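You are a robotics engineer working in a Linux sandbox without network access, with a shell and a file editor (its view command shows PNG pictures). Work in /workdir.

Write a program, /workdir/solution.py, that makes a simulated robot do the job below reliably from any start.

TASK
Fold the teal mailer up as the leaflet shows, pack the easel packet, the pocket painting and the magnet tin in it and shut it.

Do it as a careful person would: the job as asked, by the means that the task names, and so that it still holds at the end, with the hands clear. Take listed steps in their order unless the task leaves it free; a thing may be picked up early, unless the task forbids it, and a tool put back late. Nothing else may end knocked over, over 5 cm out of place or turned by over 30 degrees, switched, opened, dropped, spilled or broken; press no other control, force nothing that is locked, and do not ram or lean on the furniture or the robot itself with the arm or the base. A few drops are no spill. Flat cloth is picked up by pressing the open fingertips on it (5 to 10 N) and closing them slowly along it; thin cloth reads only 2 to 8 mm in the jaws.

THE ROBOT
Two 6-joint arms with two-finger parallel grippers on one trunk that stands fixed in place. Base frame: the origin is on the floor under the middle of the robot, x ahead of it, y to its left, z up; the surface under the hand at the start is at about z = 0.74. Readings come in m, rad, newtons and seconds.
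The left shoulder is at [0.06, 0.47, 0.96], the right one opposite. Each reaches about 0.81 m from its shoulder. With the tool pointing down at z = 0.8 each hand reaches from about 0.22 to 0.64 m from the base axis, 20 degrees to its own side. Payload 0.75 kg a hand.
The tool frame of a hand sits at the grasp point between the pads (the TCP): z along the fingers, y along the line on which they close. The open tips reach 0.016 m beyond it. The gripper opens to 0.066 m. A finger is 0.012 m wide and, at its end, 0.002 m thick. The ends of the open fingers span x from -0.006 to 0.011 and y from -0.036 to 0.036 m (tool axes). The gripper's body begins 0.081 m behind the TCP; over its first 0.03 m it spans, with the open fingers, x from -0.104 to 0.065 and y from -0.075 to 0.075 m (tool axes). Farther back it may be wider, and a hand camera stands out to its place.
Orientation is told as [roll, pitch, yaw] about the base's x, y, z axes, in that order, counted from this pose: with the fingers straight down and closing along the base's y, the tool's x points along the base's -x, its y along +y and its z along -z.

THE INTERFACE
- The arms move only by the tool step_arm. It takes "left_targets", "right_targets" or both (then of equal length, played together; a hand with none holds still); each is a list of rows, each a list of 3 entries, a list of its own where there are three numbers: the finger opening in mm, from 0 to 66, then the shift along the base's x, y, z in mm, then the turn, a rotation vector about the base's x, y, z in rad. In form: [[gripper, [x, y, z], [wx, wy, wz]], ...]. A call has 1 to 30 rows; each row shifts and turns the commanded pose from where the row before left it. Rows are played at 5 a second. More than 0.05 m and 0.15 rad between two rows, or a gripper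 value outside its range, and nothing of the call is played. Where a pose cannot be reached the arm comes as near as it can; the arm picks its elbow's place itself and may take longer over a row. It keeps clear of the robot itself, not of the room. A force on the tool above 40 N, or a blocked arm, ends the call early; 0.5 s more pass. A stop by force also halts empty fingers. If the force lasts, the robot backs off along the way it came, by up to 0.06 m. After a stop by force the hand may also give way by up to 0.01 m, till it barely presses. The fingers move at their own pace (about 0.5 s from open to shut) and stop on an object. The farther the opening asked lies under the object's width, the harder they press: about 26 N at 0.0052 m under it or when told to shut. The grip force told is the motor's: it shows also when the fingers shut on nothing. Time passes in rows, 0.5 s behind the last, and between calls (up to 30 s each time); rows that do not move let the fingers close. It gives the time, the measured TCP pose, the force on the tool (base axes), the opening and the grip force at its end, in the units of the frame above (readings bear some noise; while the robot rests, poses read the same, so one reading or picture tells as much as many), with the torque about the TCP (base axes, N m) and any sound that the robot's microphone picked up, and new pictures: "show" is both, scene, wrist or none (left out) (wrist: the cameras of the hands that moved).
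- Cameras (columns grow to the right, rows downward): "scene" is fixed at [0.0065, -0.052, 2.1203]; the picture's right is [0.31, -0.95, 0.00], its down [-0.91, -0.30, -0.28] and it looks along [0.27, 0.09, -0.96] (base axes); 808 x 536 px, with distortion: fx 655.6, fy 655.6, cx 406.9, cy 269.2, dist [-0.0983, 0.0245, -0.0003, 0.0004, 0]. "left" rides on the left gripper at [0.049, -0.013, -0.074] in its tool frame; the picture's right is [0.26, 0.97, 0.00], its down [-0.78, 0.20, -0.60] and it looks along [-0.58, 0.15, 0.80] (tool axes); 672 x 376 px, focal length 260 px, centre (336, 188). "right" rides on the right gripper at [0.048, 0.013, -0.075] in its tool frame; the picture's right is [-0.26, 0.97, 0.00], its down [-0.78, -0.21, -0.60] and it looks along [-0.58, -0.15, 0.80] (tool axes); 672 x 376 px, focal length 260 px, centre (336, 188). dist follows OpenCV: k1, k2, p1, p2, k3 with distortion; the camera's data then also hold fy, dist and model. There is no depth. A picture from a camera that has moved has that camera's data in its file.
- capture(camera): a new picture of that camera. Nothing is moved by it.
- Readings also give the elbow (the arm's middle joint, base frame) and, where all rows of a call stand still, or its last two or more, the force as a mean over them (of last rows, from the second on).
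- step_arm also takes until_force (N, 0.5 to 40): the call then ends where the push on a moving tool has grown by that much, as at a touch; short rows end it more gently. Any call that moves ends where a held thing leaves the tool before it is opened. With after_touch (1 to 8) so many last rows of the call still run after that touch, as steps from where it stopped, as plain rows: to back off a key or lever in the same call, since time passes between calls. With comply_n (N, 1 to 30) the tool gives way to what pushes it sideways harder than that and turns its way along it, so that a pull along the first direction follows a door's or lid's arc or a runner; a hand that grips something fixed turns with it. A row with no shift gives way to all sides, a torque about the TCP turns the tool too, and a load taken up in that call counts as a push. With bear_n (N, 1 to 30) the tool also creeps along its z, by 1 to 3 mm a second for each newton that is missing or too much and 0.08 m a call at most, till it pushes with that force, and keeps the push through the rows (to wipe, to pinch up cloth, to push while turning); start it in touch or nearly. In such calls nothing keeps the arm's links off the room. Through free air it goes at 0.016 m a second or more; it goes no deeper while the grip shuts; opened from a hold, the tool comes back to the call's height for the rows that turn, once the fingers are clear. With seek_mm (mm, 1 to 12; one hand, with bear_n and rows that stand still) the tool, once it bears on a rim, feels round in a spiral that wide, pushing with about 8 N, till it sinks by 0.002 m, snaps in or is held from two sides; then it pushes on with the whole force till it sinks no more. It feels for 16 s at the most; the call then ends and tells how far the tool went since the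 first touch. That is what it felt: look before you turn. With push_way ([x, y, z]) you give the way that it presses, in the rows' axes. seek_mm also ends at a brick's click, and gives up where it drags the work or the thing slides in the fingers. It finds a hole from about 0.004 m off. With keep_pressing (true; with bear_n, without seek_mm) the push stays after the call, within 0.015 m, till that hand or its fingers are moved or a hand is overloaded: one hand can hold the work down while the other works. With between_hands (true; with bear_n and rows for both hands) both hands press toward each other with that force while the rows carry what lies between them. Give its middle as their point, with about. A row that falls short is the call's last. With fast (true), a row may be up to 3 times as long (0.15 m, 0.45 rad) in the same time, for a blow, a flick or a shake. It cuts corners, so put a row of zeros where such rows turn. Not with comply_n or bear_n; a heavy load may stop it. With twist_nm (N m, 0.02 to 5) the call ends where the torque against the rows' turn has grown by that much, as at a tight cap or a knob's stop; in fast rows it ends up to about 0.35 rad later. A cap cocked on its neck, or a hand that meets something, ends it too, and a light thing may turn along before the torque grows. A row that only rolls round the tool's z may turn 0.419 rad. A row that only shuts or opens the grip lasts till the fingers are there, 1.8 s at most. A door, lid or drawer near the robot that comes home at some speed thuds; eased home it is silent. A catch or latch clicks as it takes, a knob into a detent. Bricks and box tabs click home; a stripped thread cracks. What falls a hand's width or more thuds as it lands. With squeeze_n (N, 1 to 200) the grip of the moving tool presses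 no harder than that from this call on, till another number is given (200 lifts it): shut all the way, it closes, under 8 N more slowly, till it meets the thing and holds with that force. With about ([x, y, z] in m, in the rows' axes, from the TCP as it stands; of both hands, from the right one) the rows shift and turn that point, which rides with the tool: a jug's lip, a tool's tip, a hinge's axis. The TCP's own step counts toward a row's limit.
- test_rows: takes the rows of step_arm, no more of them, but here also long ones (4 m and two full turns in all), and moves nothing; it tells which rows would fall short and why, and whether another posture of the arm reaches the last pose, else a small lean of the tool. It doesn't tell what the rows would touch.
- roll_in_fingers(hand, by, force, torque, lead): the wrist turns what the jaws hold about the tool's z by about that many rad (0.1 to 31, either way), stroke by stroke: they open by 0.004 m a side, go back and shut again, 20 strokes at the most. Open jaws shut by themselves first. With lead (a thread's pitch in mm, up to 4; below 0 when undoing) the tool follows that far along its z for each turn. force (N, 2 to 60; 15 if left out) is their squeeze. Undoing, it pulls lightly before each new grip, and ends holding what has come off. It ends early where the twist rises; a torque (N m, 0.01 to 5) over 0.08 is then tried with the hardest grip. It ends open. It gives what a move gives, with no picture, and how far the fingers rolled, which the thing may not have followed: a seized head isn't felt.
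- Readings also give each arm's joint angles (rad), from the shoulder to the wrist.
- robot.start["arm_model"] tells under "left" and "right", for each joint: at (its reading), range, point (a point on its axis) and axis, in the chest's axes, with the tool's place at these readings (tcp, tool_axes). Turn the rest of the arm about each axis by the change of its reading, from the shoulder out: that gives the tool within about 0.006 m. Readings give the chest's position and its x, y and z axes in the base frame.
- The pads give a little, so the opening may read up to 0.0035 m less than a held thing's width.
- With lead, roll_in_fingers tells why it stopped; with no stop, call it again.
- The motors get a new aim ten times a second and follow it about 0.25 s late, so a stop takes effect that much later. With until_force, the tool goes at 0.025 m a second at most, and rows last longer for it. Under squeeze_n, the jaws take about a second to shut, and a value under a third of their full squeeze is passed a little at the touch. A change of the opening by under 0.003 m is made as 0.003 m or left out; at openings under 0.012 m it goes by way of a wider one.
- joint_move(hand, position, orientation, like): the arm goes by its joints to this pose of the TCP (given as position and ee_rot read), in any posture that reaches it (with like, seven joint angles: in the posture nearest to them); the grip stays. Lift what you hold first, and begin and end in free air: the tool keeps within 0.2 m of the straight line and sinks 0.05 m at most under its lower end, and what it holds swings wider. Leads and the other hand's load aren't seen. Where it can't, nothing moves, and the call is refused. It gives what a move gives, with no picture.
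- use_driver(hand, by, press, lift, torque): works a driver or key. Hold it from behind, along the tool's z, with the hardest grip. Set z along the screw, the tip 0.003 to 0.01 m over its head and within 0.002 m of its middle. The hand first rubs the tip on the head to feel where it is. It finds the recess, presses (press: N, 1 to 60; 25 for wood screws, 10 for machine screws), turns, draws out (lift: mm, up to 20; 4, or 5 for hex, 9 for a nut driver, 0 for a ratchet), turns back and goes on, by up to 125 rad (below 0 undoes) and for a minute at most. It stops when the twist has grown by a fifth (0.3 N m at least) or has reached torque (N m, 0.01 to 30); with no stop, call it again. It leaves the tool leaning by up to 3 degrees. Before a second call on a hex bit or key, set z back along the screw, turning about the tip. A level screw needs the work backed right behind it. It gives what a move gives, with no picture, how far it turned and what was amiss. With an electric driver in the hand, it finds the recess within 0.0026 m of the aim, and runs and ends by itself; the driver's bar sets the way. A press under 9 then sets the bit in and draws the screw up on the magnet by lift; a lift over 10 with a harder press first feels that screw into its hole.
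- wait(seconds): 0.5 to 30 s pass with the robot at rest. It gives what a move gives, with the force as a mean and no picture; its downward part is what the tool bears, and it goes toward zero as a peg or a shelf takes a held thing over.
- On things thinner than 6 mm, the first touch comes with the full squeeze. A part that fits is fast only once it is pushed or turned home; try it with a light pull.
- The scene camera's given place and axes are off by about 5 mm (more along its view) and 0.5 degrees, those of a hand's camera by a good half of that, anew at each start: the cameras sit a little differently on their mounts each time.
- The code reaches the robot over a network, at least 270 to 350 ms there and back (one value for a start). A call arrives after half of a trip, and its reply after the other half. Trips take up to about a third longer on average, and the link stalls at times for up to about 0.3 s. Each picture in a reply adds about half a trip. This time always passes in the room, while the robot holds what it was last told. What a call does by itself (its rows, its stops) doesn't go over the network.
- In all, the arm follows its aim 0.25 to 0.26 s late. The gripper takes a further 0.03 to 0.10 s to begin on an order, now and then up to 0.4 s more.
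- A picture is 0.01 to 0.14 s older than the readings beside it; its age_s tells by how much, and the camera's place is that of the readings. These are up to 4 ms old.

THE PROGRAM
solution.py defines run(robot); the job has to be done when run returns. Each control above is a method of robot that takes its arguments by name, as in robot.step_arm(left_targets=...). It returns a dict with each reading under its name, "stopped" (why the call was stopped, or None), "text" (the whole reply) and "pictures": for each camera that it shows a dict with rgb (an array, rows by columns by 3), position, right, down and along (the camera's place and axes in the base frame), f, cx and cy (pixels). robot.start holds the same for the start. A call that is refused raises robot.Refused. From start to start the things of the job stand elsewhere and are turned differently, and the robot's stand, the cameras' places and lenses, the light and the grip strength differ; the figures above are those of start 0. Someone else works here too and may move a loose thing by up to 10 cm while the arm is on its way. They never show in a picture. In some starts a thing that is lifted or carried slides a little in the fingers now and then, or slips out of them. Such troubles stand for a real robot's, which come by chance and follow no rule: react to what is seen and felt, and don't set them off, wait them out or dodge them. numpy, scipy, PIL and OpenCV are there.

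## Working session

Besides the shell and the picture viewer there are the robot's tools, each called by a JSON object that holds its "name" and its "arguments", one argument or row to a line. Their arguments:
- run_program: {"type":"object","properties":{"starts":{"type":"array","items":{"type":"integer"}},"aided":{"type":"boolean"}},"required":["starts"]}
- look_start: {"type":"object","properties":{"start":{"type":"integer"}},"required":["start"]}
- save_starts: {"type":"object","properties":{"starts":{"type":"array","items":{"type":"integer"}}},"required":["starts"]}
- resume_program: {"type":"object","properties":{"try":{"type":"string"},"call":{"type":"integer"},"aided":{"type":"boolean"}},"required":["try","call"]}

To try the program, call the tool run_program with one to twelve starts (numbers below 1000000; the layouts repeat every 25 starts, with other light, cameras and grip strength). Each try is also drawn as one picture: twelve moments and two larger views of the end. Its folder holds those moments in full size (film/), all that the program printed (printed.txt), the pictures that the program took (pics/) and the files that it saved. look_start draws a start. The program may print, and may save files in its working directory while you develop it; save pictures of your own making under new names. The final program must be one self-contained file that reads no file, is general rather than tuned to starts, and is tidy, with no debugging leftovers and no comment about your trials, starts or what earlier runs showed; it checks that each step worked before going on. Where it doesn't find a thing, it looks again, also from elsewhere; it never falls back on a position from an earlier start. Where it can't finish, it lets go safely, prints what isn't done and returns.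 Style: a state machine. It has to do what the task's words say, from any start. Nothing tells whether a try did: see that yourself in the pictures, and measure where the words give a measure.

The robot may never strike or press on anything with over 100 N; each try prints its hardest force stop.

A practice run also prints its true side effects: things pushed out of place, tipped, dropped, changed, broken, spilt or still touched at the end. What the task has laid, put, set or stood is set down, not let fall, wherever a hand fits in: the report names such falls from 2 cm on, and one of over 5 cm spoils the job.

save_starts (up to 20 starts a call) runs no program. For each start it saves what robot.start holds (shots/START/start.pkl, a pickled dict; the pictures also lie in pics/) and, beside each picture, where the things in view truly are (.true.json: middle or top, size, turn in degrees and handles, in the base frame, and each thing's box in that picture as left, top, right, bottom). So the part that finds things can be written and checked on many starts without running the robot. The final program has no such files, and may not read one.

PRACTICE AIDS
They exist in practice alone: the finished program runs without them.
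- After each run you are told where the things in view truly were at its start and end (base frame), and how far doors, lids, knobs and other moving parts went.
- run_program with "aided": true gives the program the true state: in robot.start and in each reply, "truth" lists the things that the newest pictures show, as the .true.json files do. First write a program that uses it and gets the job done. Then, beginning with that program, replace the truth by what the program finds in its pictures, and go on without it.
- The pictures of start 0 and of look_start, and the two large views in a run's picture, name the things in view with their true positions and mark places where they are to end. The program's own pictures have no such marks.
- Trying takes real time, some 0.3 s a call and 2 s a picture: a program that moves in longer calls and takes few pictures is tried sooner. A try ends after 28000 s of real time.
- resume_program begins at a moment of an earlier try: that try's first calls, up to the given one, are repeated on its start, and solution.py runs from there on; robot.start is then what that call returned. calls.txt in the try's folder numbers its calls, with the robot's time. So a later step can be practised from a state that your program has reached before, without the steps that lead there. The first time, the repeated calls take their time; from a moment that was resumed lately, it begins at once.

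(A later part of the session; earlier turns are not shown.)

```bash
cd /workdir && cat src/a_core.py src/b_mailer.py
```

```text
"""Fold the teal mailer, pack three things into it and shut it.

Lengths are in mm, crease and tool angles in degrees, joint angles in rad.
The mailer's frame has its origin on the board under the middle of the floor
panel, x towards the lid, y to the left and z up.
"""
from collections import namedtuple

import cv2
import numpy as np
from scipy.optimize import least_squares, minimize
from scipy.spatial.transform import Rotation

LEFT, RIGHT = 1, -1
NAME = {LEFT: "left", RIGHT: "right"}


class Trouble(Exception):
    """A step did not work out."""


class Slip(Trouble):
    """What the jaws held has left them."""


# ---------------------------------------------------------------- geometry

def skew(v):
    return np.array([[0.0, -v[2], v[1]], [v[2], 0.0, -v[0]], [-v[1], v[0], 0.0]])


def spin(vector):
    """The rotation matrix of a rotation vector."""
    return cv2.Rodrigues(np.asarray(vector, float))[0]


def spin_of(matrix):
    """The rotation vector of a rotation matrix."""
    return Rotation.from_matrix(matrix).as_rotvec()


def rx(angle):
    return spin([np.radians(angle), 0, 0])


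def ry(angle):
    return spin([0, np.radians(angle), 0])


def rz(angle):
    return spin([0, 0, np.radians(angle)])


def sin(angle):
    return np.sin(np.radians(angle))


def cos(angle):
    return np.cos(np.radians(angle))


def unit(v):
    return v / (np.linalg.norm(v, axis=-1, keepdims=True) + 1e-12)


def frame(rotation=np.eye(3), origin=(0, 0, 0)):
    pose = np.eye(4)
    pose[:3, :3], pose[:3, 3] = rotation, origin
    return pose


def inverse(pose):
    return frame(pose[:3, :3].T, -pose[:3, :3].T @ pose[:3, 3])


def carry(pose, points):
    return np.asarray(points, float) @ pose[:3, :3].T + pose[:3, 3]


def nudge(six):
    """A small motion: three shifts in mm and a rotation vector in degrees."""
    return frame(spin(np.radians(six[3:])), six[:3])


def nudge_of(pose):
    return np.r_[pose[:3, 3], np.degrees(spin_of(pose[:3, :3]))]


def yaw_of(pose):
    return np.degrees(np.arctan2(pose[1, 0], pose[0, 0]))


DOWN = np.diag([-1.0, 1.0, -1.0])


def tool(yaw=0.0, out=0.0, back=0.0):
    """The right tool pointing down, turned by yaw, then leaning out and away from the robot."""
    return ry(back) @ rx(out) @ rz(yaw) @ DOWN


# -------------------------------------------------------------------- arms

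TIP = (3.0, 0.0, 16.0)
OPEN = 66.0

# A place for the tool's point `at`, the tool's turn, the finger gap and the force to exert.
Way = namedtuple("Way", "place turn gap at force", defaults=(None, None, TIP, (0, 0, 0)))


class Arm:
    """Kinematics of one arm, with its calibration and the state of its command."""

    JOINTS = [0, 1, 3, 4, 5, 6]
    PLAY = np.radians([0.2, 0.78, 0.6, 0.24, 0.2, 0.38])
    SAG = np.radians([0.0, 0.15, 0.17, 1.3, 0.4, 0.0])
    STIFFNESS = np.array([66.0, 300.0, 250.0, 40.0, 75.0, 14.0])

    def __init__(self, side, start):
        self.side, self.name = side, NAME[side]
        model = start["arm_model"][self.name]
        chest = np.array(start["chest position"]) * 1000
        self.axes = unit(np.array(model["axis"])[self.JOINTS])
        self.points = np.array(model["point"])[self.JOINTS] * 1000 + chest
        self.zero = np.array(model["at"])[self.JOINTS]
        self.range = np.array(model["range"])[self.JOINTS]
        self.end = frame(spin(spin_of(np.array(model["tool_axes"]).T)), np.array(model["tcp"]) * 1000 + chest)
        self.errors = np.zeros(18)
        self.read(start)
        self.aimed = self.q.copy()
        self.command = self.chain(self.q - self.sag(self.q))[0]
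        self.slack = np.zeros(6)
        self.load = np.zeros(3)
        self.gap_aimed = OPEN

    def read(self, reply):
        turn = Rotation.from_euler("xyz", reply[self.name + "_ee_rot"]).as_matrix() @ DOWN
        self.reading = frame(turn, np.array(reply[self.name + "_position"]) * 1000)
        self.q = self.solve(self.reading, np.array(reply[self.name + "_joint angles"])[self.JOINTS])[0]
        self.gap = reply[self.name + "_finger_gap"] * 1000
        self.force = np.array(reply[self.name + "_force"])

    def chain(self, q):
        """The tool's pose as the motors tell it, and a point and the axis of each joint."""
        turn, shift, points, axes = np.eye(3), np.zeros(3), [], []
        for point, axis, angle in zip(self.points, self.axes, q - self.zero):
            points.append(turn @ point + shift)
            axes.append(turn @ axis)
            turn = turn @ spin(axis * angle)
            shift = points[-1] - turn @ point
        return frame(turn, shift) @ self.end, np.array(points), np.array(axes)

    def solve(self, pose, q):
        """The joint angles near q for a pose, and by how much they miss it."""
        for _ in range(25):
            now, points, axes = self.chain(q)
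            miss = np.r_[pose[:3, 3] - now[:3, 3], 200 * spin_of(pose[:3, :3] @ now[:3, :3].T)]
            if np.linalg.norm(miss) < 0.02:
                break
            jac = np.r_[np.cross(axes, now[:3, 3] - points).T, 200 * axes.T]
            step = np.linalg.solve(jac.T @ jac + 9 * np.eye(6), jac.T @ miss)
            q = q + step * min(1.0, 0.4 / (abs(step).max() + 1e-9))
        return q, np.linalg.norm(miss)

    def sag(self, q):
        """How far the links' weight pulls each joint off its command."""
        pose, p, axes = self.chain(q)
        masses = [(1, 0.79, 0.3 * p[1] + 0.7 * p[2]), (2, 0.32, (p[2] + p[3]) / 2), (3, 0.41, (p[3] + p[4]) / 2),
                  (4, 0.115, (p[4] + p[5]) / 2), (5, 0.59, carry(pose, (-24, 0, -91)))]
        torque = np.zeros(6)
        for last, mass, centre in masses:
            lever = (centre - p[:last + 1]) * mass * 0.00981
            torque[:last + 1] += axes[:last + 1, 1] * lever[:, 0] - axes[:last + 1, 0] * lever[:, 1]
        return torque * self.SAG

    def stand(self, errors):
        foot = frame(origin=self.points[1])
        return foot @ nudge(errors[6:12]) @ inverse(foot)

    def true_pose(self, q=None, errors=None):
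        errors = self.errors if errors is None else errors
        return self.stand(errors) @ self.chain((self.q if q is None else q) + np.radians(errors[:6]))[0]

    def joints_for(self, pose, q):
        q, miss = self.solve(inverse(self.stand(self.errors)) @ pose, q + np.radians(self.errors[:6]))
        q = q - np.radians(self.errors[:6])
        if miss > 0.5 or q[2] < 0.42 or (q < self.range[:, 0] + 0.03).any() or (q > self.range[:, 1] - 0.03).any():
            raise Trouble(f"a pose is out of the {self.name} arm's reach")
        return q

    def posture(self, pose):
        """The joint angles for a pose with the tool roughly down, or None."""
        reach = pose[:3, 3] - self.points[1]
        heading = np.arctan2(reach[1], reach[0])
        roll = (heading - np.arctan2(-pose[1, 0], -pose[0, 0]) + np.pi) % (2 * np.pi) - np.pi
        try:
            return self.joints_for(pose, np.array([heading, 0.3, 1.5, 0.0, 1.3, roll]))
        except Trouble:
            return None

    def course(self, ways, speed):
        """Cut ways into steps: (joint angles, finger gap, force, the point that exerts it)."""
        steps, q, gap, load = [], self.aimed, self.gap_aimed, self.load
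        pose = self.true_pose(q)
        for way in ways:
            at, turn = np.array(way.at, float), pose[:3, :3]
            begin = carry(pose, at)
            shift = np.zeros(3) if way.place is None else way.place - begin
            swing = np.zeros(3) if way.turn is None else spin_of(way.turn @ turn.T)
            gap = gap if way.gap is None else way.gap
            count = int(max(np.linalg.norm(shift) / speed, np.linalg.norm(swing) / 0.115)) + 1
            for part in np.arange(1, count + 1) / count:
                now = spin(swing * part) @ turn
                pose = frame(now, begin + shift * part - now @ at)
                q = self.joints_for(pose, q)
                steps.append((q, gap, load + (way.force - load) * part, at))
            load = np.array(way.force, float)
        return steps

    def row(self, q, gap, load, at):
        """The row for one step, led ahead of the joints' friction, sag and give."""
        self.slack = np.clip(self.slack + (q - self.aimed) / 0.001, -1, 1)
        pose, points, axes = self.chain(q)
        give = np.cross(axes, carry(pose, at) - points) @ load / 1000 / self.STIFFNESS
        command = self.chain(q - self.sag(q) + self.slack * self.PLAY + give)[0]
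        shift = command[:3, 3] - self.command[:3, 3]
        swing = spin_of(command[:3, :3] @ self.command[:3, :3].T)
        shift *= min(1.0, 49.5 / (np.linalg.norm(shift) + 1e-9))
        swing *= min(1.0, 0.149 / (np.linalg.norm(swing) + 1e-9))
        self.command = frame(spin(swing) @ self.command[:3, :3], self.command[:3, 3] + shift)
        self.aimed, self.gap_aimed, self.load = q, gap, load
        return [float(gap), shift.tolist(), swing.tolist()]


class Rig:
    """Both arms, moved along ways that are given in the base frame."""

    def __init__(self, robot):
        self.robot, self.reply = robot, robot.start
        self.arms = {side: Arm(side, robot.start) for side in NAME}

    def call(self, control, **arguments):
        try:
            self.reply = getattr(self.robot, control)(**arguments)
        except self.robot.Refused as refusal:
            raise Trouble(f"{control} was refused: {refusal}")
        for arm in self.arms.values():
            arm.read(self.reply)
        return self.reply

    def jump(self, side, pose):
        """Go to a pose by the joints; after this the commanded pose is known exactly."""
        arm = self.arms[side]
        arm.aimed = arm.q
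        q = arm.course([Way(pose[:3, 3], pose[:3, :3], at=(0, 0, 0))], 40)[-1][0]
        command = arm.chain(q - arm.sag(q))[0]
        arm.command, arm.aimed, arm.slack, arm.load = command, q, np.zeros(6), np.zeros(3)
        self.call("joint_move", hand=arm.name, position=(command[:3, 3] / 1000).tolist(),
                  orientation=Rotation.from_matrix(command[:3, :3] @ DOWN).as_euler("xyz").tolist(),
                  like=np.insert(q, 2, 0.0).tolist())

    def move(self, ways, speed=32.0, show="none", **options):
        """Play the ways of one hand or of both, given as {side: [Way, ...]}."""
        courses = {side: self.arms[side].course(ways[side], speed) for side in ways}
        length = max(map(len, courses.values()))
        for first in range(0, length, 30):
            span = range(first, min(first + 30, length))
            rows = {NAME[side] + "_targets": [self.arms[side].row(*steps[min(i, len(steps) - 1)]) for i in span]
                    for side, steps in courses.items()}
            reply = self.call("step_arm", show=show if span.stop == length else "none", **rows, **options)
            if reply["stopped"] or "out of reach" in reply["text"]:
                for side in ways:
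                    self.jump(side, self.arms[side].true_pose())
                reason = reply["stopped"] or "out of reach"
                raise (Slip if "left the tool" in reason else Trouble)(f"a move ended early: {reason}")
        return reply


# ------------------------------------------------------------------ mailer

BOARD_Z = 748.8
CARD = 2.9
HALF_X, HALF_Y = 54.0, 88.2

Panel = namedtuple("Panel", "parent pivot axis outline")


def mirrored(half):
    """A whole outline from its left half, anticlockwise."""
    half = np.array(half, float)
    return np.r_[half, half[::-1] * [1, -1]]


def cut_panels():
    """The panels of the flat blank, each after the one that it hangs on."""
    panels = {
        "floor": Panel(None, (0, 0), (0, 1), mirrored([(54, 88.2), (-54, 88.2)])),
        "front": Panel("floor", (-54, 0), (0, 1), mirrored([(-54, 85), (-123, 85), (-123, 11.2), (-115, 8), (-112, 2)])),
        "back": Panel("floor", (54, 0), (0, -1), mirrored([(123, 85), (54, 85)])),
        "lid": Panel("back", (123, 0), (0, -1), mirrored([(228, 77), (123, 77)])),
        "flap": Panel("lid", (228, 0), (0, -1),
                      mirrored([(291.1, 52.3), (287.7, 63.2), (278.4, 70.8), (268.4, 72.6), (228, 72.5)])),
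    }
    ear = np.array([(121.2, 85), (119.4, 110.6), (105.2, 135.2), (61, 135.2), (57.2, 131.5), (57.2, 85)])
    wing = [(222, 77), (200.4, 137.4), (170.3, 137.4), (150.3, 121.8), (136.9, 106.9), (129.8, 94.5), (124.9, 77)]
    inner = [(51.3, 164.2), (48.4, 231.8), (38, 231.8), (37, 234.8), (18, 234.8), (17, 231.8)]
    inner += [(-x, y) for x, y in inner[::-1]]
    for side, name in NAME.items():
        for part, parent, pivot, outline in (
                ("front ear", "front", 85, ear[::-1] * [-1, 1]),
                ("back ear", "back", 85, ear),
                ("wing", "lid", 77, wing),
                ("outer", "floor", 88.2, [(55.5, 88.2), (55.5, 157.3), (-55.5, 157.3), (-55.5, 88.2)]),
                ("top", name + " outer", 157.3, [(51.5, 157.3), (51.3, 164.2), (-51.3, 164.2), (-51.5, 157.3)]),
                ("inner", name + " top", 164.2, inner)):
            outline = (np.array(outline, float) * [1, side])[::side]
            panels[f"{name} {part}"] = Panel(parent, (0, pivot * side), (side, 0), outline)
    return panels


PANELS = cut_panels()
BLANK = mirrored([
    (291.1, 52.3), (287.7, 63.2), (278.4, 70.8), (268.4, 72.6), (228, 72.5), (228, 77), (222, 77.3), (200.4, 137.4),
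    (170.3, 137.4), (150.3, 121.8), (136.9, 106.9), (129.8, 94.5), (124.9, 77.3), (123, 77), (123, 85), (121.1, 85.1),
    (119.4, 110.6), (105.2, 135.2), (61, 135.2), (55.5, 131.5), (55.5, 160), (51.5, 160), (48.4, 231.8), (38, 231.8),
    (37, 234.8), (18, 234.8), (17, 231.8), (-17, 231.8), (-18, 234.8), (-37, 234.8), (-38, 231.8), (-48.4, 231.8),
    (-51.5, 160), (-55.5, 160), (-55.5, 131.5), (-61, 135.2), (-105.2, 135.2), (-119.4, 110.6), (-121.1, 85.1),
    (-123, 85), (-123, 11.2), (-115, 8), (-112, 2)])


def panel_poses(pose, angles):
    """Where the flat blank's coordinates of each panel lie when the creases have these angles."""
    poses = {"floor": pose}
    for name, panel in PANELS.items():
        if panel.parent:
            pivot = np.array([*panel.pivot, CARD / 2])
            turn = spin(np.array([*panel.axis, 0]) * np.radians(angles[name]))
            poses[name] = poses[panel.parent] @ frame(turn, pivot - turn @ pivot)
    return poses


def panel_distance(points, panel):
    """How near the nearest of some points, given in the flat blank's coordinates, comes to a panel's bounds."""
    return np.linalg.norm(points - np.clip(points, [*panel.outline.min(0), 0], [*panel.outline.max(0), CARD]), axis=1).min()
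```

```bash
cd /workdir && cat src/c_vision.py
```

```text
# ----------------------------------------------------------------- cameras

class View:
    """A picture of a hand's camera, with the arm's state when it was taken."""

    def __init__(self, picture, arm):
        self.arm, self.q, self.gap = arm, arm.q, arm.gap
        self.rgb, self.f = picture["rgb"], picture["f"]
        self.centre = np.array([picture["cx"], picture["cy"]]) - 0.5
        axes = spin(spin_of(np.array([picture[key] for key in ("right", "down", "along")]).T))
        self.mount = inverse(arm.reading) @ frame(axes, np.array(picture["position"]) * 1000)

    def pose(self, errors=None):
        errors = self.arm.errors if errors is None else errors
        return self.arm.true_pose(self.q, errors) @ self.mount @ nudge(errors[12:])

    def pixels(self, points):
        """The pixels of points that are given in the camera's frame."""
        return points[..., :2] / np.maximum(points[..., 2:], 1.0) * self.f + self.centre

    def smooth(self):
        return cv2.GaussianBlur(self.rgb.astype(np.float32), (0, 0), 0.7)


def sample(image, pixels):
    pixels = np.clip(pixels, -9, 9999).astype(np.float32)
    return cv2.remap(image, pixels[..., 0], pixels[..., 1], cv2.INTER_LINEAR)


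def is_teal(rgb):
    red, green, blue = rgb[..., 0], rgb[..., 1], rgb[..., 2]
    return np.minimum(green, blue * 1.25) - red > 0.09 * (red + green + blue + 15)


def is_wood(rgb):
    red, green, blue = rgb[..., 0], rgb[..., 1], rgb[..., 2]
    return (red - blue > 0.07 * (red + green + blue + 15)) & (red > 55)


def blank_edges(step=3.0):
    """Points along the flat blank's outline and its outward normals there."""
    points, normals = [], []
    for a, b in zip(BLANK, np.roll(BLANK, -1, 0)):
        length, along = np.linalg.norm(b - a), unit(b - a)
        for distance in np.arange(2.5, length - 2.5, step) if length > 8 else ():
            points.append(a + along * distance)
            normals.append((along[1], -along[0], 0))
    return np.array(points), np.array(normals)


def search_blank(view):
    """Where the flat blank roughly lies in a view, by trying all places and turns."""
    cell, corner = 5.0, np.array([-200.0, -700.0])
    x, y = np.meshgrid(np.arange(240) * cell + corner[0], np.arange(280) * cell + corner[1], indexing="ij")
    rgb = sample(view.smooth(), view.pixels(carry(inverse(view.pose()), np.dstack([x, y, 0 * x + BOARD_Z]))))
    votes = is_teal(rgb).astype(np.float32) - is_wood(rgb)
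    best = (0.0, None)
    for yaw in range(-30, 31, 2):
        shape = np.zeros((131, 131), np.float32)
        outline = BLANK @ rz(yaw)[:2, :2].T / cell + 65
        cv2.fillPoly(shape, [np.round(outline[:, ::-1] * 16).astype(np.int32)], 1.0, shift=4)
        _, score, _, (column, row) = cv2.minMaxLoc(cv2.matchTemplate(votes, shape / shape.sum(), cv2.TM_CCORR))
        if score > best[0]:
            best = (score, frame(rz(yaw), [*(corner + cell * (np.array([row, column]) + 65)), BOARD_Z]))
    return best[1] if best[0] > 0.15 else None


def fit_blank(view, guess):
    """The camera's pose in the flat blank's frame and a weight matrix for it, or None."""
    points, normals = blank_edges()
    image, camera = view.smooth(), inverse(guess) @ view.pose()
    for reach in (20, 14, 8, 4, 3):
        facing = ((camera[:2, 3] - points) * normals[:, :2]).sum(1) > 0
        edge = np.c_[points, np.where(facing, 0, CARD)]
        seen = carry(inverse(camera), edge)
        pixels = view.pixels(seen)
        along = unit(view.pixels(carry(inverse(camera), edge + np.cross([0, 0, 0.1], normals))) - pixels)
        across = np.c_[-along[:, 1], along[:, 0]]
        offsets = np.arange(-reach - 5, reach + 5.1, 0.5)
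        rgb = sample(image, pixels[:, None] + across[:, None] * offsets[:, None])
        teal, wood, slope = is_teal(rgb), is_wood(rgb), np.gradient(rgb[..., 0], axis=1)
        score = slope[:, 10:-10] * (teal[:, :-20] | teal[:, 5:-15]) * (wood[:, 15:-5] & wood[:, 18:-2])
        found = np.flatnonzero((score.max(1) > 3) & (seen[:, 2] > 30))
        if len(found) < 80:
            return None
        near = score[found].argmax(1)[:, None] + np.arange(7, 14)
        weight = np.maximum(slope[found[:, None], near], 0) ** 2
        hits = pixels[found] + across[found] * ((offsets[near] * weight).sum(1) / weight.sum(1))[:, None]

        def misses(six):
            moved = view.pixels(carry(inverse(nudge(six)), seen[found]))
            return np.r_[((moved - hits) * across[found]).sum(1), six * reach * np.repeat([0.01, 0.035], 3)]

        fit = least_squares(misses, np.zeros(6), loss="cauchy", f_scale=max(0.4, reach / 6), max_nfev=15)
        camera = camera @ nudge(fit.x)
    if np.mean(abs(fit.fun) < 0.6) < 0.75:
        return None
    spread = np.linalg.inv(fit.jac.T @ fit.jac) * 0.25 + np.diag(np.repeat([0.3, 0.1], 3) ** 2)
    return camera, np.linalg.cholesky(np.linalg.inv(spread)).T


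FINGER_EDGES = np.array([[(14.1, 14.7, -12.9), (8.3, 2.1, 16.3)], [(7.4, 0, 16), (-1.4, 0, 16)],
                         [(-1.4, 0, 16), (-18.3, 4.7, -30.3)]])


def fit_fingers(views):
    """A function that tells how badly a camera mount error fits the open fingers' outline."""
    view = views[0]
    image = cv2.GaussianBlur(np.percentile([v.rgb[..., 1] for v in views], 80, axis=0).astype(np.float32), (0, 0), 1)
    runs = np.repeat(FINGER_EDGES[:, 1] - FINGER_EDGES[:, 0], 10, 0)
    points = np.repeat(FINGER_EDGES[:, 0], 10, 0) + runs * np.tile(np.linspace(0.1, 0.9, 10), 3)[:, None]
    points = points + [0, view.gap / 2, 0]
    points, runs = np.r_[points, points * [1, -1, 1]], np.r_[runs, runs * [-1, 1, -1]]

    def project(six, what=points):
        return view.pixels(carry(inverse(view.mount @ nudge(six)), what))

    def misses(six):
        return ((project(six) - hits) * across).sum(1)

    shift = np.zeros(3)
    for reach in (25, 16, 8, 4, 3):
        six = np.r_[shift, 0, 0, 0]
        along = unit(project(six, points + runs * 0.01) - project(six))
        across, offsets = np.c_[-along[:, 1], along[:, 0]], np.arange(-reach, reach, 0.25)
        slope = np.gradient(np.log(sample(image, project(six)[:, None] + across[:, None] * offsets[:, None]) + 60), axis=1)
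        hits = project(six) + across * offsets[slope.argmax(1)][:, None]
        shift = least_squares(lambda s: misses(np.r_[s, 0, 0, 0]), shift, loss="cauchy", f_scale=reach / 4).x
    return misses


def calibrate(sightings, pose):
    """Fit both arms' errors and the blank's pose to (view, camera pose, weight) triples."""
    arms = {view.arm.side: view.arm for view, _, _ in sightings}
    fingers = {side: fit_fingers([v for v, _, _ in sightings if v.arm.side == side]) for side in arms}
    spread = np.array([0.7, 0.4, 0.4, 2, 2, 4, 2, 2, 2, 0.25, 0.25, 0.25, 3, 3, 3, 0.25, 0.25, 0.25])

    def unpack(x):
        return pose @ nudge([x[0], x[1], 0, 0, 0, x[2]]), dict(zip(arms, x[3:].reshape(-1, 18) * spread))

    def misses(x):
        blank, errors = unpack(x)
        parts = [share * weight @ nudge_of(inverse(blank @ camera) @ view.pose(errors[view.arm.side]))
                 for share, (view, camera, weight) in zip(trust, sightings)]
        return np.concatenate(parts + [fingers[side](errors[side][12:]) * 0.3 for side in arms] + [x[3:]])

    x, trust = np.zeros(3 + 18 * len(arms)), np.ones(len(sightings))
    for _ in range(3):
        fit = least_squares(misses, x, x_scale=100.0, max_nfev=4)
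        x, off = fit.x, np.linalg.norm(fit.fun[:6 * len(trust)].reshape(-1, 6), axis=1) / trust
        trust = np.minimum(1.0, 6.0 / off)
    blank, errors = unpack(x)
    for side, arm in arms.items():
        arm.errors = errors[side]
    return blank, np.median(off)


# ------------------------------------------------- tracking the folded card

def map_panels():
    """An image of the flat blank, 2 pixels a mm, that holds each panel's number."""
    image = np.full((1300, 1300), -1, np.float32)
    for index, panel in enumerate(PANELS.values()):
        cv2.fillPoly(image, [np.round((panel.outline * 2 + 650) * 16).astype(np.int32)], index, shift=4)
    return image


def trace_rims(step=4.0):
    """Points round each panel: its number, the point, the outward normal and whether the card is cut there."""
    rims = []
    for index, (name, panel) in enumerate(PANELS.items()):
        joined = [i for i, other in enumerate(PANELS) if other == panel.parent or PANELS[other].parent == name]
        for a, b in zip(panel.outline, np.roll(panel.outline, -1, 0)):
            length, along = np.linalg.norm(b - a), unit(b - a)
            for distance in np.arange(2.5, length - 2, step):
                point, normal = a + along * distance, np.array([along[1], -along[0]])
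                column, row = ((point + normal) * 2 + 650.5).astype(int)
                cut = PANEL_MAP[row, column] not in joined
                rims.append((index, [*(point + normal * (0 if cut else 1)), 0], [*normal, 0], cut))
    return [np.array(column) for column in zip(*rims)]


def hangs_on(name, other):
    return name is not None and (name == other or hangs_on(PANELS[name].parent, other))


PANEL_MAP = map_panels()
RIMS = trace_rims()
CREASES = list(PANELS)[1:]
MOVED_BY = np.array([[hangs_on(name, crease) for crease in CREASES] for name in PANELS])


class Sight:
    """Compares a view with the mailer's model."""

    def __init__(self, view):
        self.view, self.camera, self.image = view, view.pose(), view.smooth()
        self.votes = is_teal(self.image).astype(np.float32) - is_wood(self.image)
        self.plain = abs(cv2.blur(self.votes, (5, 5))) > 0.9

    def pixels(self, points):
        return self.view.pixels(carry(inverse(self.camera), points))

    def first_card(self, poses, points):
        """How far beyond each point the ray to it first meets a panel."""
        eye = self.camera[:3, 3]
        starts = np.einsum("pj,pjk->pk", eye - poses[:, :3, 3], poses[:, :3, :3])[:, None]
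        rays = unit(points - eye) @ poses[:, :3, :3]
        reach = (CARD * (starts[..., 2] > 0) - starts[..., 2]) / (rays[..., 2] + 1e-9)
        met = (starts + rays * reach[..., None])[..., :2] * 2 + 650.5
        column, row = np.moveaxis(np.clip(met, 0, 1299).astype(int), -1, 0)
        inside = (PANEL_MAP[row, column] == np.arange(len(poses))[:, None]) & (reach > 0)
        return np.where(inside, reach, np.inf).min(0) - np.linalg.norm(points - eye, axis=1)

    def edges(self, poses, reach):
        """The rim points where teal should end: panel, point, direction across and offset found (or nan)."""
        index, points, normals, cut = (np.concatenate([column, column]) for column in RIMS)
        turns, face = poses[index, :3, :3], np.repeat([1, -1], len(index) // 2)[:, None]
        points = np.einsum("nij,nj->ni", turns, points + (face > 0) * [0, 0, CARD]) + poses[index, :3, 3]
        normals, faces = np.einsum("nij,nj->ni", turns, normals), turns[:, :, 2] * face
        sight, runs, pixels = unit(self.camera[:3, 3] - points), np.cross(faces, normals), self.pixels(points)
        strip = cut & ((sight * normals).sum(1) > 0.45)
        keep = np.flatnonzero((strip | ((sight * faces).sum(1) > 0)) & (abs(pixels - self.view.centre) < self.view.centre - 4).all(1))
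        outward = 4 * unit(np.cross(runs, sight))[keep]
        keep = keep[(self.first_card(poses, points[keep]) > -2) & np.isfinite(self.first_card(poses, points[keep] - outward))
                    & (strip[keep] | np.isinf(self.first_card(poses, points[keep] + outward)))]
        if not len(keep):
            return index[keep], points[keep], pixels[keep], np.zeros(0)
        along = unit(self.pixels(points + 0.1 * runs) - pixels)[keep]
        across = np.c_[-along[:, 1], along[:, 0]]
        return index[keep], points[keep], across, teal_ends(self.image, pixels[keep], across, reach)

    def score(self, poses):
        """How well the panels cover what is teal, and how many of their edges are found or plainly missing."""
        shape = np.zeros(self.votes.shape, np.uint8)
        for pose, panel in zip(poses, PANELS.values()):
            corners = self.pixels(carry(pose, np.insert(panel.outline, 2, CARD / 2, axis=1)))
            cv2.fillPoly(shape, [np.clip(corners, -9999, 9999).round().astype(np.int32)], 1)
        _, points, _, offsets = self.edges(poses, 3)
        cells, found = self.pixels(points).astype(int), np.isfinite(offsets)
        missing = ~found & self.plain[cells[:, 1], cells[:, 0]]
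        found, missing = (len(np.unique(cells[which] // 5 @ [1, 1000])) for which in (found, missing))
        return (self.votes * shape).sum() / 30 + found - missing

    def equations(self, poses, reach):
        """The edges' offsets, and how they change with the mailer's x, y, yaw and crease angles."""
        index, points, across, offsets = self.edges(poses, reach)
        found = np.isfinite(offsets)
        index, points, across = index[found], points[found], across[found]
        moves = [np.tile(axis, (len(points), 1)) for axis in poses[0, :3, :2].T]
        moves.append(np.radians(np.cross([0, 0, 1], points - poses[0, :3, 3])))
        for k, (pose, crease) in enumerate(zip(poses[1:], CREASES)):
            axis, pivot = pose[:3, :2] @ PANELS[crease].axis, carry(pose, [*PANELS[crease].pivot, CARD / 2])
            moves.append(np.radians(np.cross(axis, points - pivot)) * MOVED_BY[index, k, None])
        return ((self.pixels(points + 0.1 * np.array(moves)) - self.pixels(points)) * across).sum(2).T * 10, offsets[found]


def teal_ends(image, pixels, across, reach):
    """How far from each pixel teal turns into wood or cut card, or nan."""
    offsets = np.arange(-reach - 3, reach + 3.1, 0.5)
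    rgb = sample(image, pixels[:, None] + across[:, None] * offsets[:, None])
    slope = np.gradient(rgb[..., 0] - 0.35 * rgb[..., 1], axis=1)
    teal, wood = is_teal(rgb), is_wood(rgb)
    score = slope[:, 6:-6] * (teal[:, :-12] | teal[:, 2:-10]) * (wood[:, 8:-4] | wood[:, 11:-1])
    near = score.argmax(1)[:, None] + np.arange(3, 10)
    weight = np.maximum(np.take_along_axis(slope, near, 1), 1e-3) ** 2
    return np.where(score.max(1) > 2, (offsets[near] * weight).sum(1) / weight.sum(1), np.nan)


def stacked(pose, angles):
    return np.array(list(panel_poses(pose, angles).values()))


def track(views, pose, angles, doubt):
    """Fit the mailer's pose and crease angles; doubt holds how far off "pose" (mm) and each crease may be."""
    sights, angles = [Sight(view) for view in views], dict(angles)
    spread = np.array([doubt["pose"], doubt["pose"], doubt["pose"] / 3] + [doubt[crease] for crease in CREASES])
    change = np.zeros(len(spread))

    def state(change):
        return (pose @ nudge([*change[:2], 0, 0, 0, change[2]]),
                {crease: angles[crease] + step for crease, step in zip(CREASES, change[3:])})

    def refine(reaches):
        for reach in reaches:
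            poses = stacked(*state(change))
            jac, offsets = map(np.concatenate, zip(*[sight.equations(poses, reach) for sight in sights]))
            step = np.zeros(len(change))
            for _ in range(5):
                weighted = jac.T * 0.2 / (1 + ((offsets - jac @ step) / (reach / 3)) ** 2)
                known = weighted @ jac + np.diag(spread ** -2.0)
                step = np.linalg.solve(known, weighted @ offsets - change / spread ** 2)
            change[:] += step
        return np.sqrt(np.diag(np.linalg.inv(known)))

    strides = np.repeat([1.5, 0.5, 2.5], [2, 1, len(CREASES)])
    for scale in (2.5, 1.0):
        for k in np.flatnonzero(spread > 2 * strides):
            count = int(scale * spread[k] / strides[k])
            trials = change + np.outer(np.arange(-count, count + 1) * strides[k], np.eye(len(change))[k])
            change = max(trials, key=lambda trial: sum(sight.score(stacked(*state(trial))) for sight in sights)
                         - 2 * (trial[k] / spread[k]) ** 2)
        left = refine((8, 5, 3))
    return (*state(change), {"pose": left[:2].max(), **dict(zip(CREASES, left[3:]))})
```

```bash
cd /workdir && cat src/c_wares.py src/d_hand.py
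```

```text
# ------------------------------------------------------- finding the things

THICK = 16.0
Thing = namedtuple("Thing", "name length width trait points pattern")


def colour(rgb):
    return np.log(rgb + 30) - 0.6 * np.log(rgb.mean(-1, keepdims=True) + 30)


def pinkness(rgb):
    red, green, blue = rgb[..., :1], rgb[..., 1:2], rgb[..., 2:]
    return np.clip(np.minimum(red - green - 15, 3 * (blue - green) + 25) / (red + 30) * 4, 0, 1)


def describe(name, length, width, trait, ground, marks, margin=-1.0):
    """A thing by the look of its top: marks are (left, right, bottom, top, colour, stencil) on a ground colour."""
    face = np.full((240, 240, 3), ground, np.float32)
    for left, right, bottom, top, ink, stencil in marks:
        patch = face[int(120 - 2 * top):int(120 - 2 * bottom), int(120 + 2 * left):int(120 + 2 * right)]
        patch += (ink - patch) * cv2.resize(stencil, patch.shape[1::-1], interpolation=cv2.INTER_AREA)[..., None]
    x, y = np.meshgrid(*[np.arange(-size / 2 - margin, size / 2 + margin + 0.1) for size in (length, width)])
    pattern = trait(sample(cv2.GaussianBlur(face, (0, 0), 2.5), np.dstack([119.5 + 2 * x, 119.5 - 2 * y])))
    return Thing(name, length, width, trait, np.dstack([x, y, 0 * x]), pattern)


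def lettering(text):
    ink = cv2.putText(np.zeros((160, 900), np.uint8), text, (20, 110), cv2.FONT_HERSHEY_SIMPLEX, 4, 1, 16)
    x, y, width, height = cv2.boundingRect(ink)
    return ink[y:y + height, x:x + width].astype(np.float32)


SOLID = np.ones((1, 1), np.float32)
DISC = cv2.circle(np.zeros((201, 201), np.float32), (100, 100), 100, 1, -1)
TIN = describe("magnet tin", 54, 54, pinkness, (150, 150, 150), [(-23, 23, -23, 23, (240, 100, 160), DISC)], 4)
PAINTING = describe("pocket painting", 76, 51, colour, (50, 150, 150), [
    (0, 40, 9, 27, (90, 180, 60), SOLID), (-40, 0, -27, -9, (60, 80, 180), SOLID), (-40, 40, -9.5, 9.5, (200, 160, 150), SOLID),
    (-40, 40, -7, 7, (35, 40, 55), SOLID), (-40, 40, -2, 2, (230, 215, 50), SOLID)])
EASEL = describe("easel packet", 100, 40, colour, (205, 170, 115), [
    *[(left, left + width, -0.5, 10, (70, 55, 35), lettering(letter)) for letter, left, width in zip(
        "MINIEASEL", (-41, -29, -25, -14, -6.5, 2, 13, 23, 33), (10.5, 2, 9.5, 2.5, 8, 10.5, 9, 8.5, 8))],
    (-19.5, 19.5, -14.5, -6.5, (70, 55, 35), lettering("Pyojinmu"))])
THINGS = [TIN, PAINTING, EASEL]

FINGER = np.array([(x, y, z) for z, xs, ys in ((17, (-3, 9), (-1, 3)), (-29, (-20, 19), (3, 21)), (-50, (-28, 29), (5, 27)))
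                   for x in xs for y in ys], float)


def unhidden(view):
    """The view's picture with a fourth channel that is 1 where the hand's fingers leave it free."""
    free = np.ones(view.rgb.shape[:2], np.float32)
    for flip in (1, -1):
        corners = view.pixels(carry(inverse(view.pose()) @ view.arm.true_pose(view.q), (FINGER + [0, view.gap / 2, 0]) * [1, flip, 1]))
        cv2.fillConvexPoly(free, cv2.convexHull(corners.astype(np.int32)), 0)
    return np.dstack([view.smooth(), free])


def agreement(product, seen, known, share):
    """A correlation from sums of products and squares, lessened by a wrong contrast or if only a share is in sight."""
    return product / np.sqrt((0.9 * seen + 0.1 * known) * (0.1 * seen + 0.9 * known) + 1e-6) * np.interp(share, [0.25, 0.4, 0.7], [0, 0.8, 1])


def likeness(thing, view, image, pose):
    """How well the picture fits the thing's top at a pose in the camera's frame."""
    seen = sample(image, view.pixels(carry(pose, thing.points)))
    free = seen[..., 3] > 0.99
    if free.mean() < 0.3:
        return 0.0
    a, b = (values[free] - values[free].mean(0) for values in (thing.trait(seen[..., :3]), thing.pattern))
    return agreement((a * b).sum(), (a * a).sum(), (b * b).sum(), free.mean())


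def find_thing(thing, view, plane, reach):
    """The likeness and the pose of the thing's top where it fits best, within reach of a plane's origin."""
    image, plane_seen, cells = unhidden(view), inverse(view.pose()) @ plane, int(reach / 2) + 28
    x, y = np.meshgrid(*[np.arange(-2 * cells, 2 * cells + 1.0)] * 2)
    seen = cv2.GaussianBlur(sample(image, view.pixels(carry(plane_seen, np.dstack([x, y, 0 * x])))), (0, 0), 1)[::2, ::2]
    free = (seen[..., 3] > 0.99).astype(np.float32)
    values = thing.trait(seen[..., :3]) * free[..., None]
    squares, trials = (values ** 2).sum(2), []

    def total(layer, kernel):
        return cv2.matchTemplate(np.ascontiguousarray(layer), np.ascontiguousarray(kernel), cv2.TM_CCORR)

    x, y = np.meshgrid(*[np.arange(-56.0, 57, 2)] * 2)
    for yaw in range(0, 360, 360 if thing is TIN else 6):
        spots = (np.dstack([x, y, 0 * x]) @ rz(yaw) - thing.points[0, 0])[..., :2]
        shape = (sample(np.ones(thing.pattern.shape[:2], np.float32), spots) > 0.99).astype(np.float32)
        pattern = np.atleast_3d(sample(thing.pattern - thing.pattern.mean((0, 1)), spots)) * shape[..., None]
        count = total(free, shape) + 1e-3
        a = np.array([total(layer, shape) for layer in np.moveaxis(values, 2, 0)])
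        b = np.array([total(free, layer) for layer in np.moveaxis(pattern, 2, 0)])
        spread_a = np.maximum(total(squares, shape) - (a * a).sum(0) / count, 0)
        spread_b = np.maximum(total(free, (pattern ** 2).sum(2)) - (b * b).sum(0) / count, 1)
        product = total(values, pattern) - (a * b).sum(0) / count
        _, best, _, place = cv2.minMaxLoc(agreement(product, spread_a, spread_b, count / shape.sum()))
        trials.append((best, [*(2.0 * (np.array(place) - cells + 28)), yaw]))

    def misfit(trial):
        return -likeness(thing, view, image, plane_seen @ frame(rz(trial[2]), [*trial[:2], 0]))

    fit = min((minimize(misfit, trial, method="Nelder-Mead",
                        options={"initial_simplex": trial + 1.5 * np.eye(4, 3, -1), "xatol": 0.1, "fatol": 0.01})
               for _, trial in sorted(trials)[-3:]), key=lambda result: result.fun)
    return -fit.fun, plane @ frame(rz(fit.x[2]), [*fit.x[:2], 0])


# ------------------------------------------------------------------- hands

MIRROR = np.diag([1.0, -1.0, 1.0])
TCP = (0.0, 0.0, 0.0)
UP = np.array([0.0, 0.0, 1.0])
READY = Way((-70, -150, 135), tool(0, 15, 8), OPEN)
BESIDE = Way((-50, -190, 120), tool(0, 10, -15), OPEN)
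BODY = np.concatenate([np.stack(np.meshgrid(*[np.linspace(a, b, (b - a) // 14 + 2) for a, b in box]), -1).reshape(-1, 3) for box in (
    ((-15, 15), (-48, 48), (-30, -10)), ((-28, 28), (-58, 58), (-72, -30)), ((-28, 28), (-75, 75), (-98, -72)),
    ((-115, -60), (-24, 24), (-138, -92)), ((40, 65), (-31, 31), (-95, -70)))])


def placed(way, side, pose=np.eye(4)):
    """A way that is written for the right hand in some frame, for either hand in the base frame."""
    mirror = MIRROR if side == LEFT else np.eye(3)
    turn = pose[:3, :3] @ mirror
    return Way(None if way.place is None else turn @ way.place + pose[:3, 3],
               None if way.turn is None else turn @ way.turn @ mirror, way.gap, mirror @ way.at, turn @ way.force)


def moved(way, shift):
    return way._replace(place=np.add(way.place, shift))


def span(first, last, step=9.0):
    return np.linspace(first, last, int(abs(last - first) / step) + 2)


class Mailer:
    """What is known of the mailer: its pose and its crease angles."""

    def __init__(self):
        self.pose = None
        self.angles = dict.fromkeys(CREASES, 0.0)
        self.locked = set()


class Hand:
    """One hand at work on the mailer. All ways are written for the right hand; the left one mirrors them."""

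    def __init__(self, rig, mailer, side):
        self.rig, self.mailer, self.side, self.arm = rig, mailer, side, rig.arms[side]

    @property
    def other(self):
        return Hand(self.rig, self.mailer, -self.side)

    def part(self, name):
        return name if name in PANELS else f"{NAME[self.side]} {name.replace('_', ' ')}"

    def angle(self, name):
        return self.mailer.angles[self.part(name)]

    def on(self, name, point, **changed):
        """Where a point of the flat blank lies on its panel, with some crease angles changed."""
        angles = {**self.mailer.angles, **{self.part(key): angle for key, angle in changed.items()}}
        flip = np.array([1, -self.side, 1])
        return carry(panel_poses(np.eye(4), angles)[self.part(name)], flip * point) * flip

    def where(self, at=TIP):
        flip = np.array([1, -self.side, 1])
        return carry(inverse(self.mailer.pose) @ self.arm.true_pose(), flip * at) * flip

    def turn(self):
        flip = np.diag([1, -self.side, 1])
        return flip @ (inverse(self.mailer.pose) @ self.arm.true_pose())[:3, :3] @ flip

    def squeeze(self, *ways):
        """Shut the jaws along ways; card that gives way in them must not count as lost."""
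        try:
            self.go(*ways, speed=1.5)
        except Slip:
            self.go(ways[-1])

    def local(self, pose):
        """The place and the yaw of a pose in the base frame, as the right hand would see them in the mailer's frame."""
        pose = inverse(self.mailer.pose) @ pose
        return pose[:3, 3] * [1, -self.side, 1], -self.side * yaw_of(pose)

    def go(self, *ways, **options):
        return self.rig.move({self.side: [placed(way, self.side, self.mailer.pose) for way in ways]}, **options)

    def via(self, way):
        """Ways that lead to a way through the middle of the wrist's range where the tool has far to turn."""
        if np.linalg.norm(spin_of(way.turn @ self.turn().T)) < 1.2:
            return [way]
        return [Way((self.where(way.at) + way.place) / 2, tool(40), way.gap, way.at), way]

    def ease(self, way):
        """How far the arm keeps from its limits at a way, in rad; below zero where it cannot get there."""
        way = placed(way, self.side, self.mailer.pose)
        q = self.arm.posture(frame(way.turn, way.place - way.turn @ way.at))
        return -1.0 if q is None else min(q[2] - 0.45, q[4] - 0.25, 3.0 - abs(q[5]))

    def room(self, way):
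        """How far the hand's body keeps from the mailer at a way."""
        way = placed(way, self.side)
        return min(panel_distance(carry(inverse(pose), (BODY - way.at) @ way.turn.T + way.place), PANELS[name])
                   for name, pose in panel_poses(np.eye(4), self.mailer.angles).items())

    def pause(self, seconds):
        self.rig.call("wait", seconds=seconds)

    def view(self):
        if self.arm.name not in self.rig.reply["pictures"]:
            self.go(Way(None, force=self.arm.load), show="wrist")
        return View(self.rig.reply["pictures"][self.arm.name], self.arm)

    def look(self, *ways, pose=4.0, **guesses):
        """Go along ways and update the mailer's state from there; guesses hold (angle, doubt) for creases that moved."""
        self.go(*ways, show="wrist")
        doubts = {**dict.fromkeys(CREASES, 2.0), **dict.fromkeys(self.mailer.locked, 0.01), "pose": pose}
        for name, (angle, doubt) in guesses.items():
            self.mailer.angles[self.part(name)], doubts[self.part(name)] = angle, doubt
        self.mailer.pose, self.mailer.angles, doubts = track([self.view()], self.mailer.pose, self.mailer.angles, doubts)
        return doubts

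    def hold(self, x, y, turn, gap, force=15.0):
        """Press the floor panel onto the board with both fingertips."""
        way = Way((x, y, CARD), turn, gap)
        self.go(moved(way, (0, 0, max(20, self.where()[2] - 30))), moved(way, (0, 0, 20)))
        self.go(way, way._replace(force=-force / 2 * UP), way._replace(force=-force * UP), speed=8)

    def rise(self, height=110.0):
        self.go(Way((*self.where()[:2], height)), speed=20)

    def unpinch(self, gap=30.0):
        self.go(Way(None))
        self.go(Way(None, gap=gap))
        self.go(Way(self.where() - 50 * self.turn()[:, 2]), speed=15)

    def withdraw(self):
        self.rise()
        self.go(READY)

    def lift_edge(self, name, edge, turn, last):
        """Raise a flat panel a little by pressing one fingertip against its edge, and let go of it."""
        edge, axis = np.array([*edge, 1.0]), np.array([*PANELS[name if name in PANELS else "right " + name.replace("_", " ")].axis, 0])
        inward, corner = np.cross(axis, UP), (3, -15, 16)
        way = Way(self.on(name, edge, **{name: 0}), turn, 30, corner)
        self.go(moved(way, 30 * UP - 8 * inward), moved(way, 15 * UP - 8 * inward))
        self.go(moved(way, -8 * inward), moved(way, -8 * inward)._replace(force=-3 * UP), speed=6)
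        self.go(*[way._replace(force=push * inward - 3 * UP) for push in (2, 5, 8)], way._replace(force=8 * inward), speed=3)
        shift = inward * np.clip((self.where(corner) - way.place) @ inward, -3, 3)
        arc = []
        for angle in span(0, last, 2.5):
            tilt = spin(axis * np.radians(np.interp(angle, [10, last], [0, last - 30])))
            arc.append(Way(self.on(name, edge, **{name: angle}) + shift, tilt @ turn, 30, corner,
                           8 * spin(axis * np.radians(angle)) @ inward))
        self.go(*arc, speed=6)
        self.pause(1)
        self.go(Way(arc[-1].place - 22 * inward, turn, 30, corner), speed=8)
```

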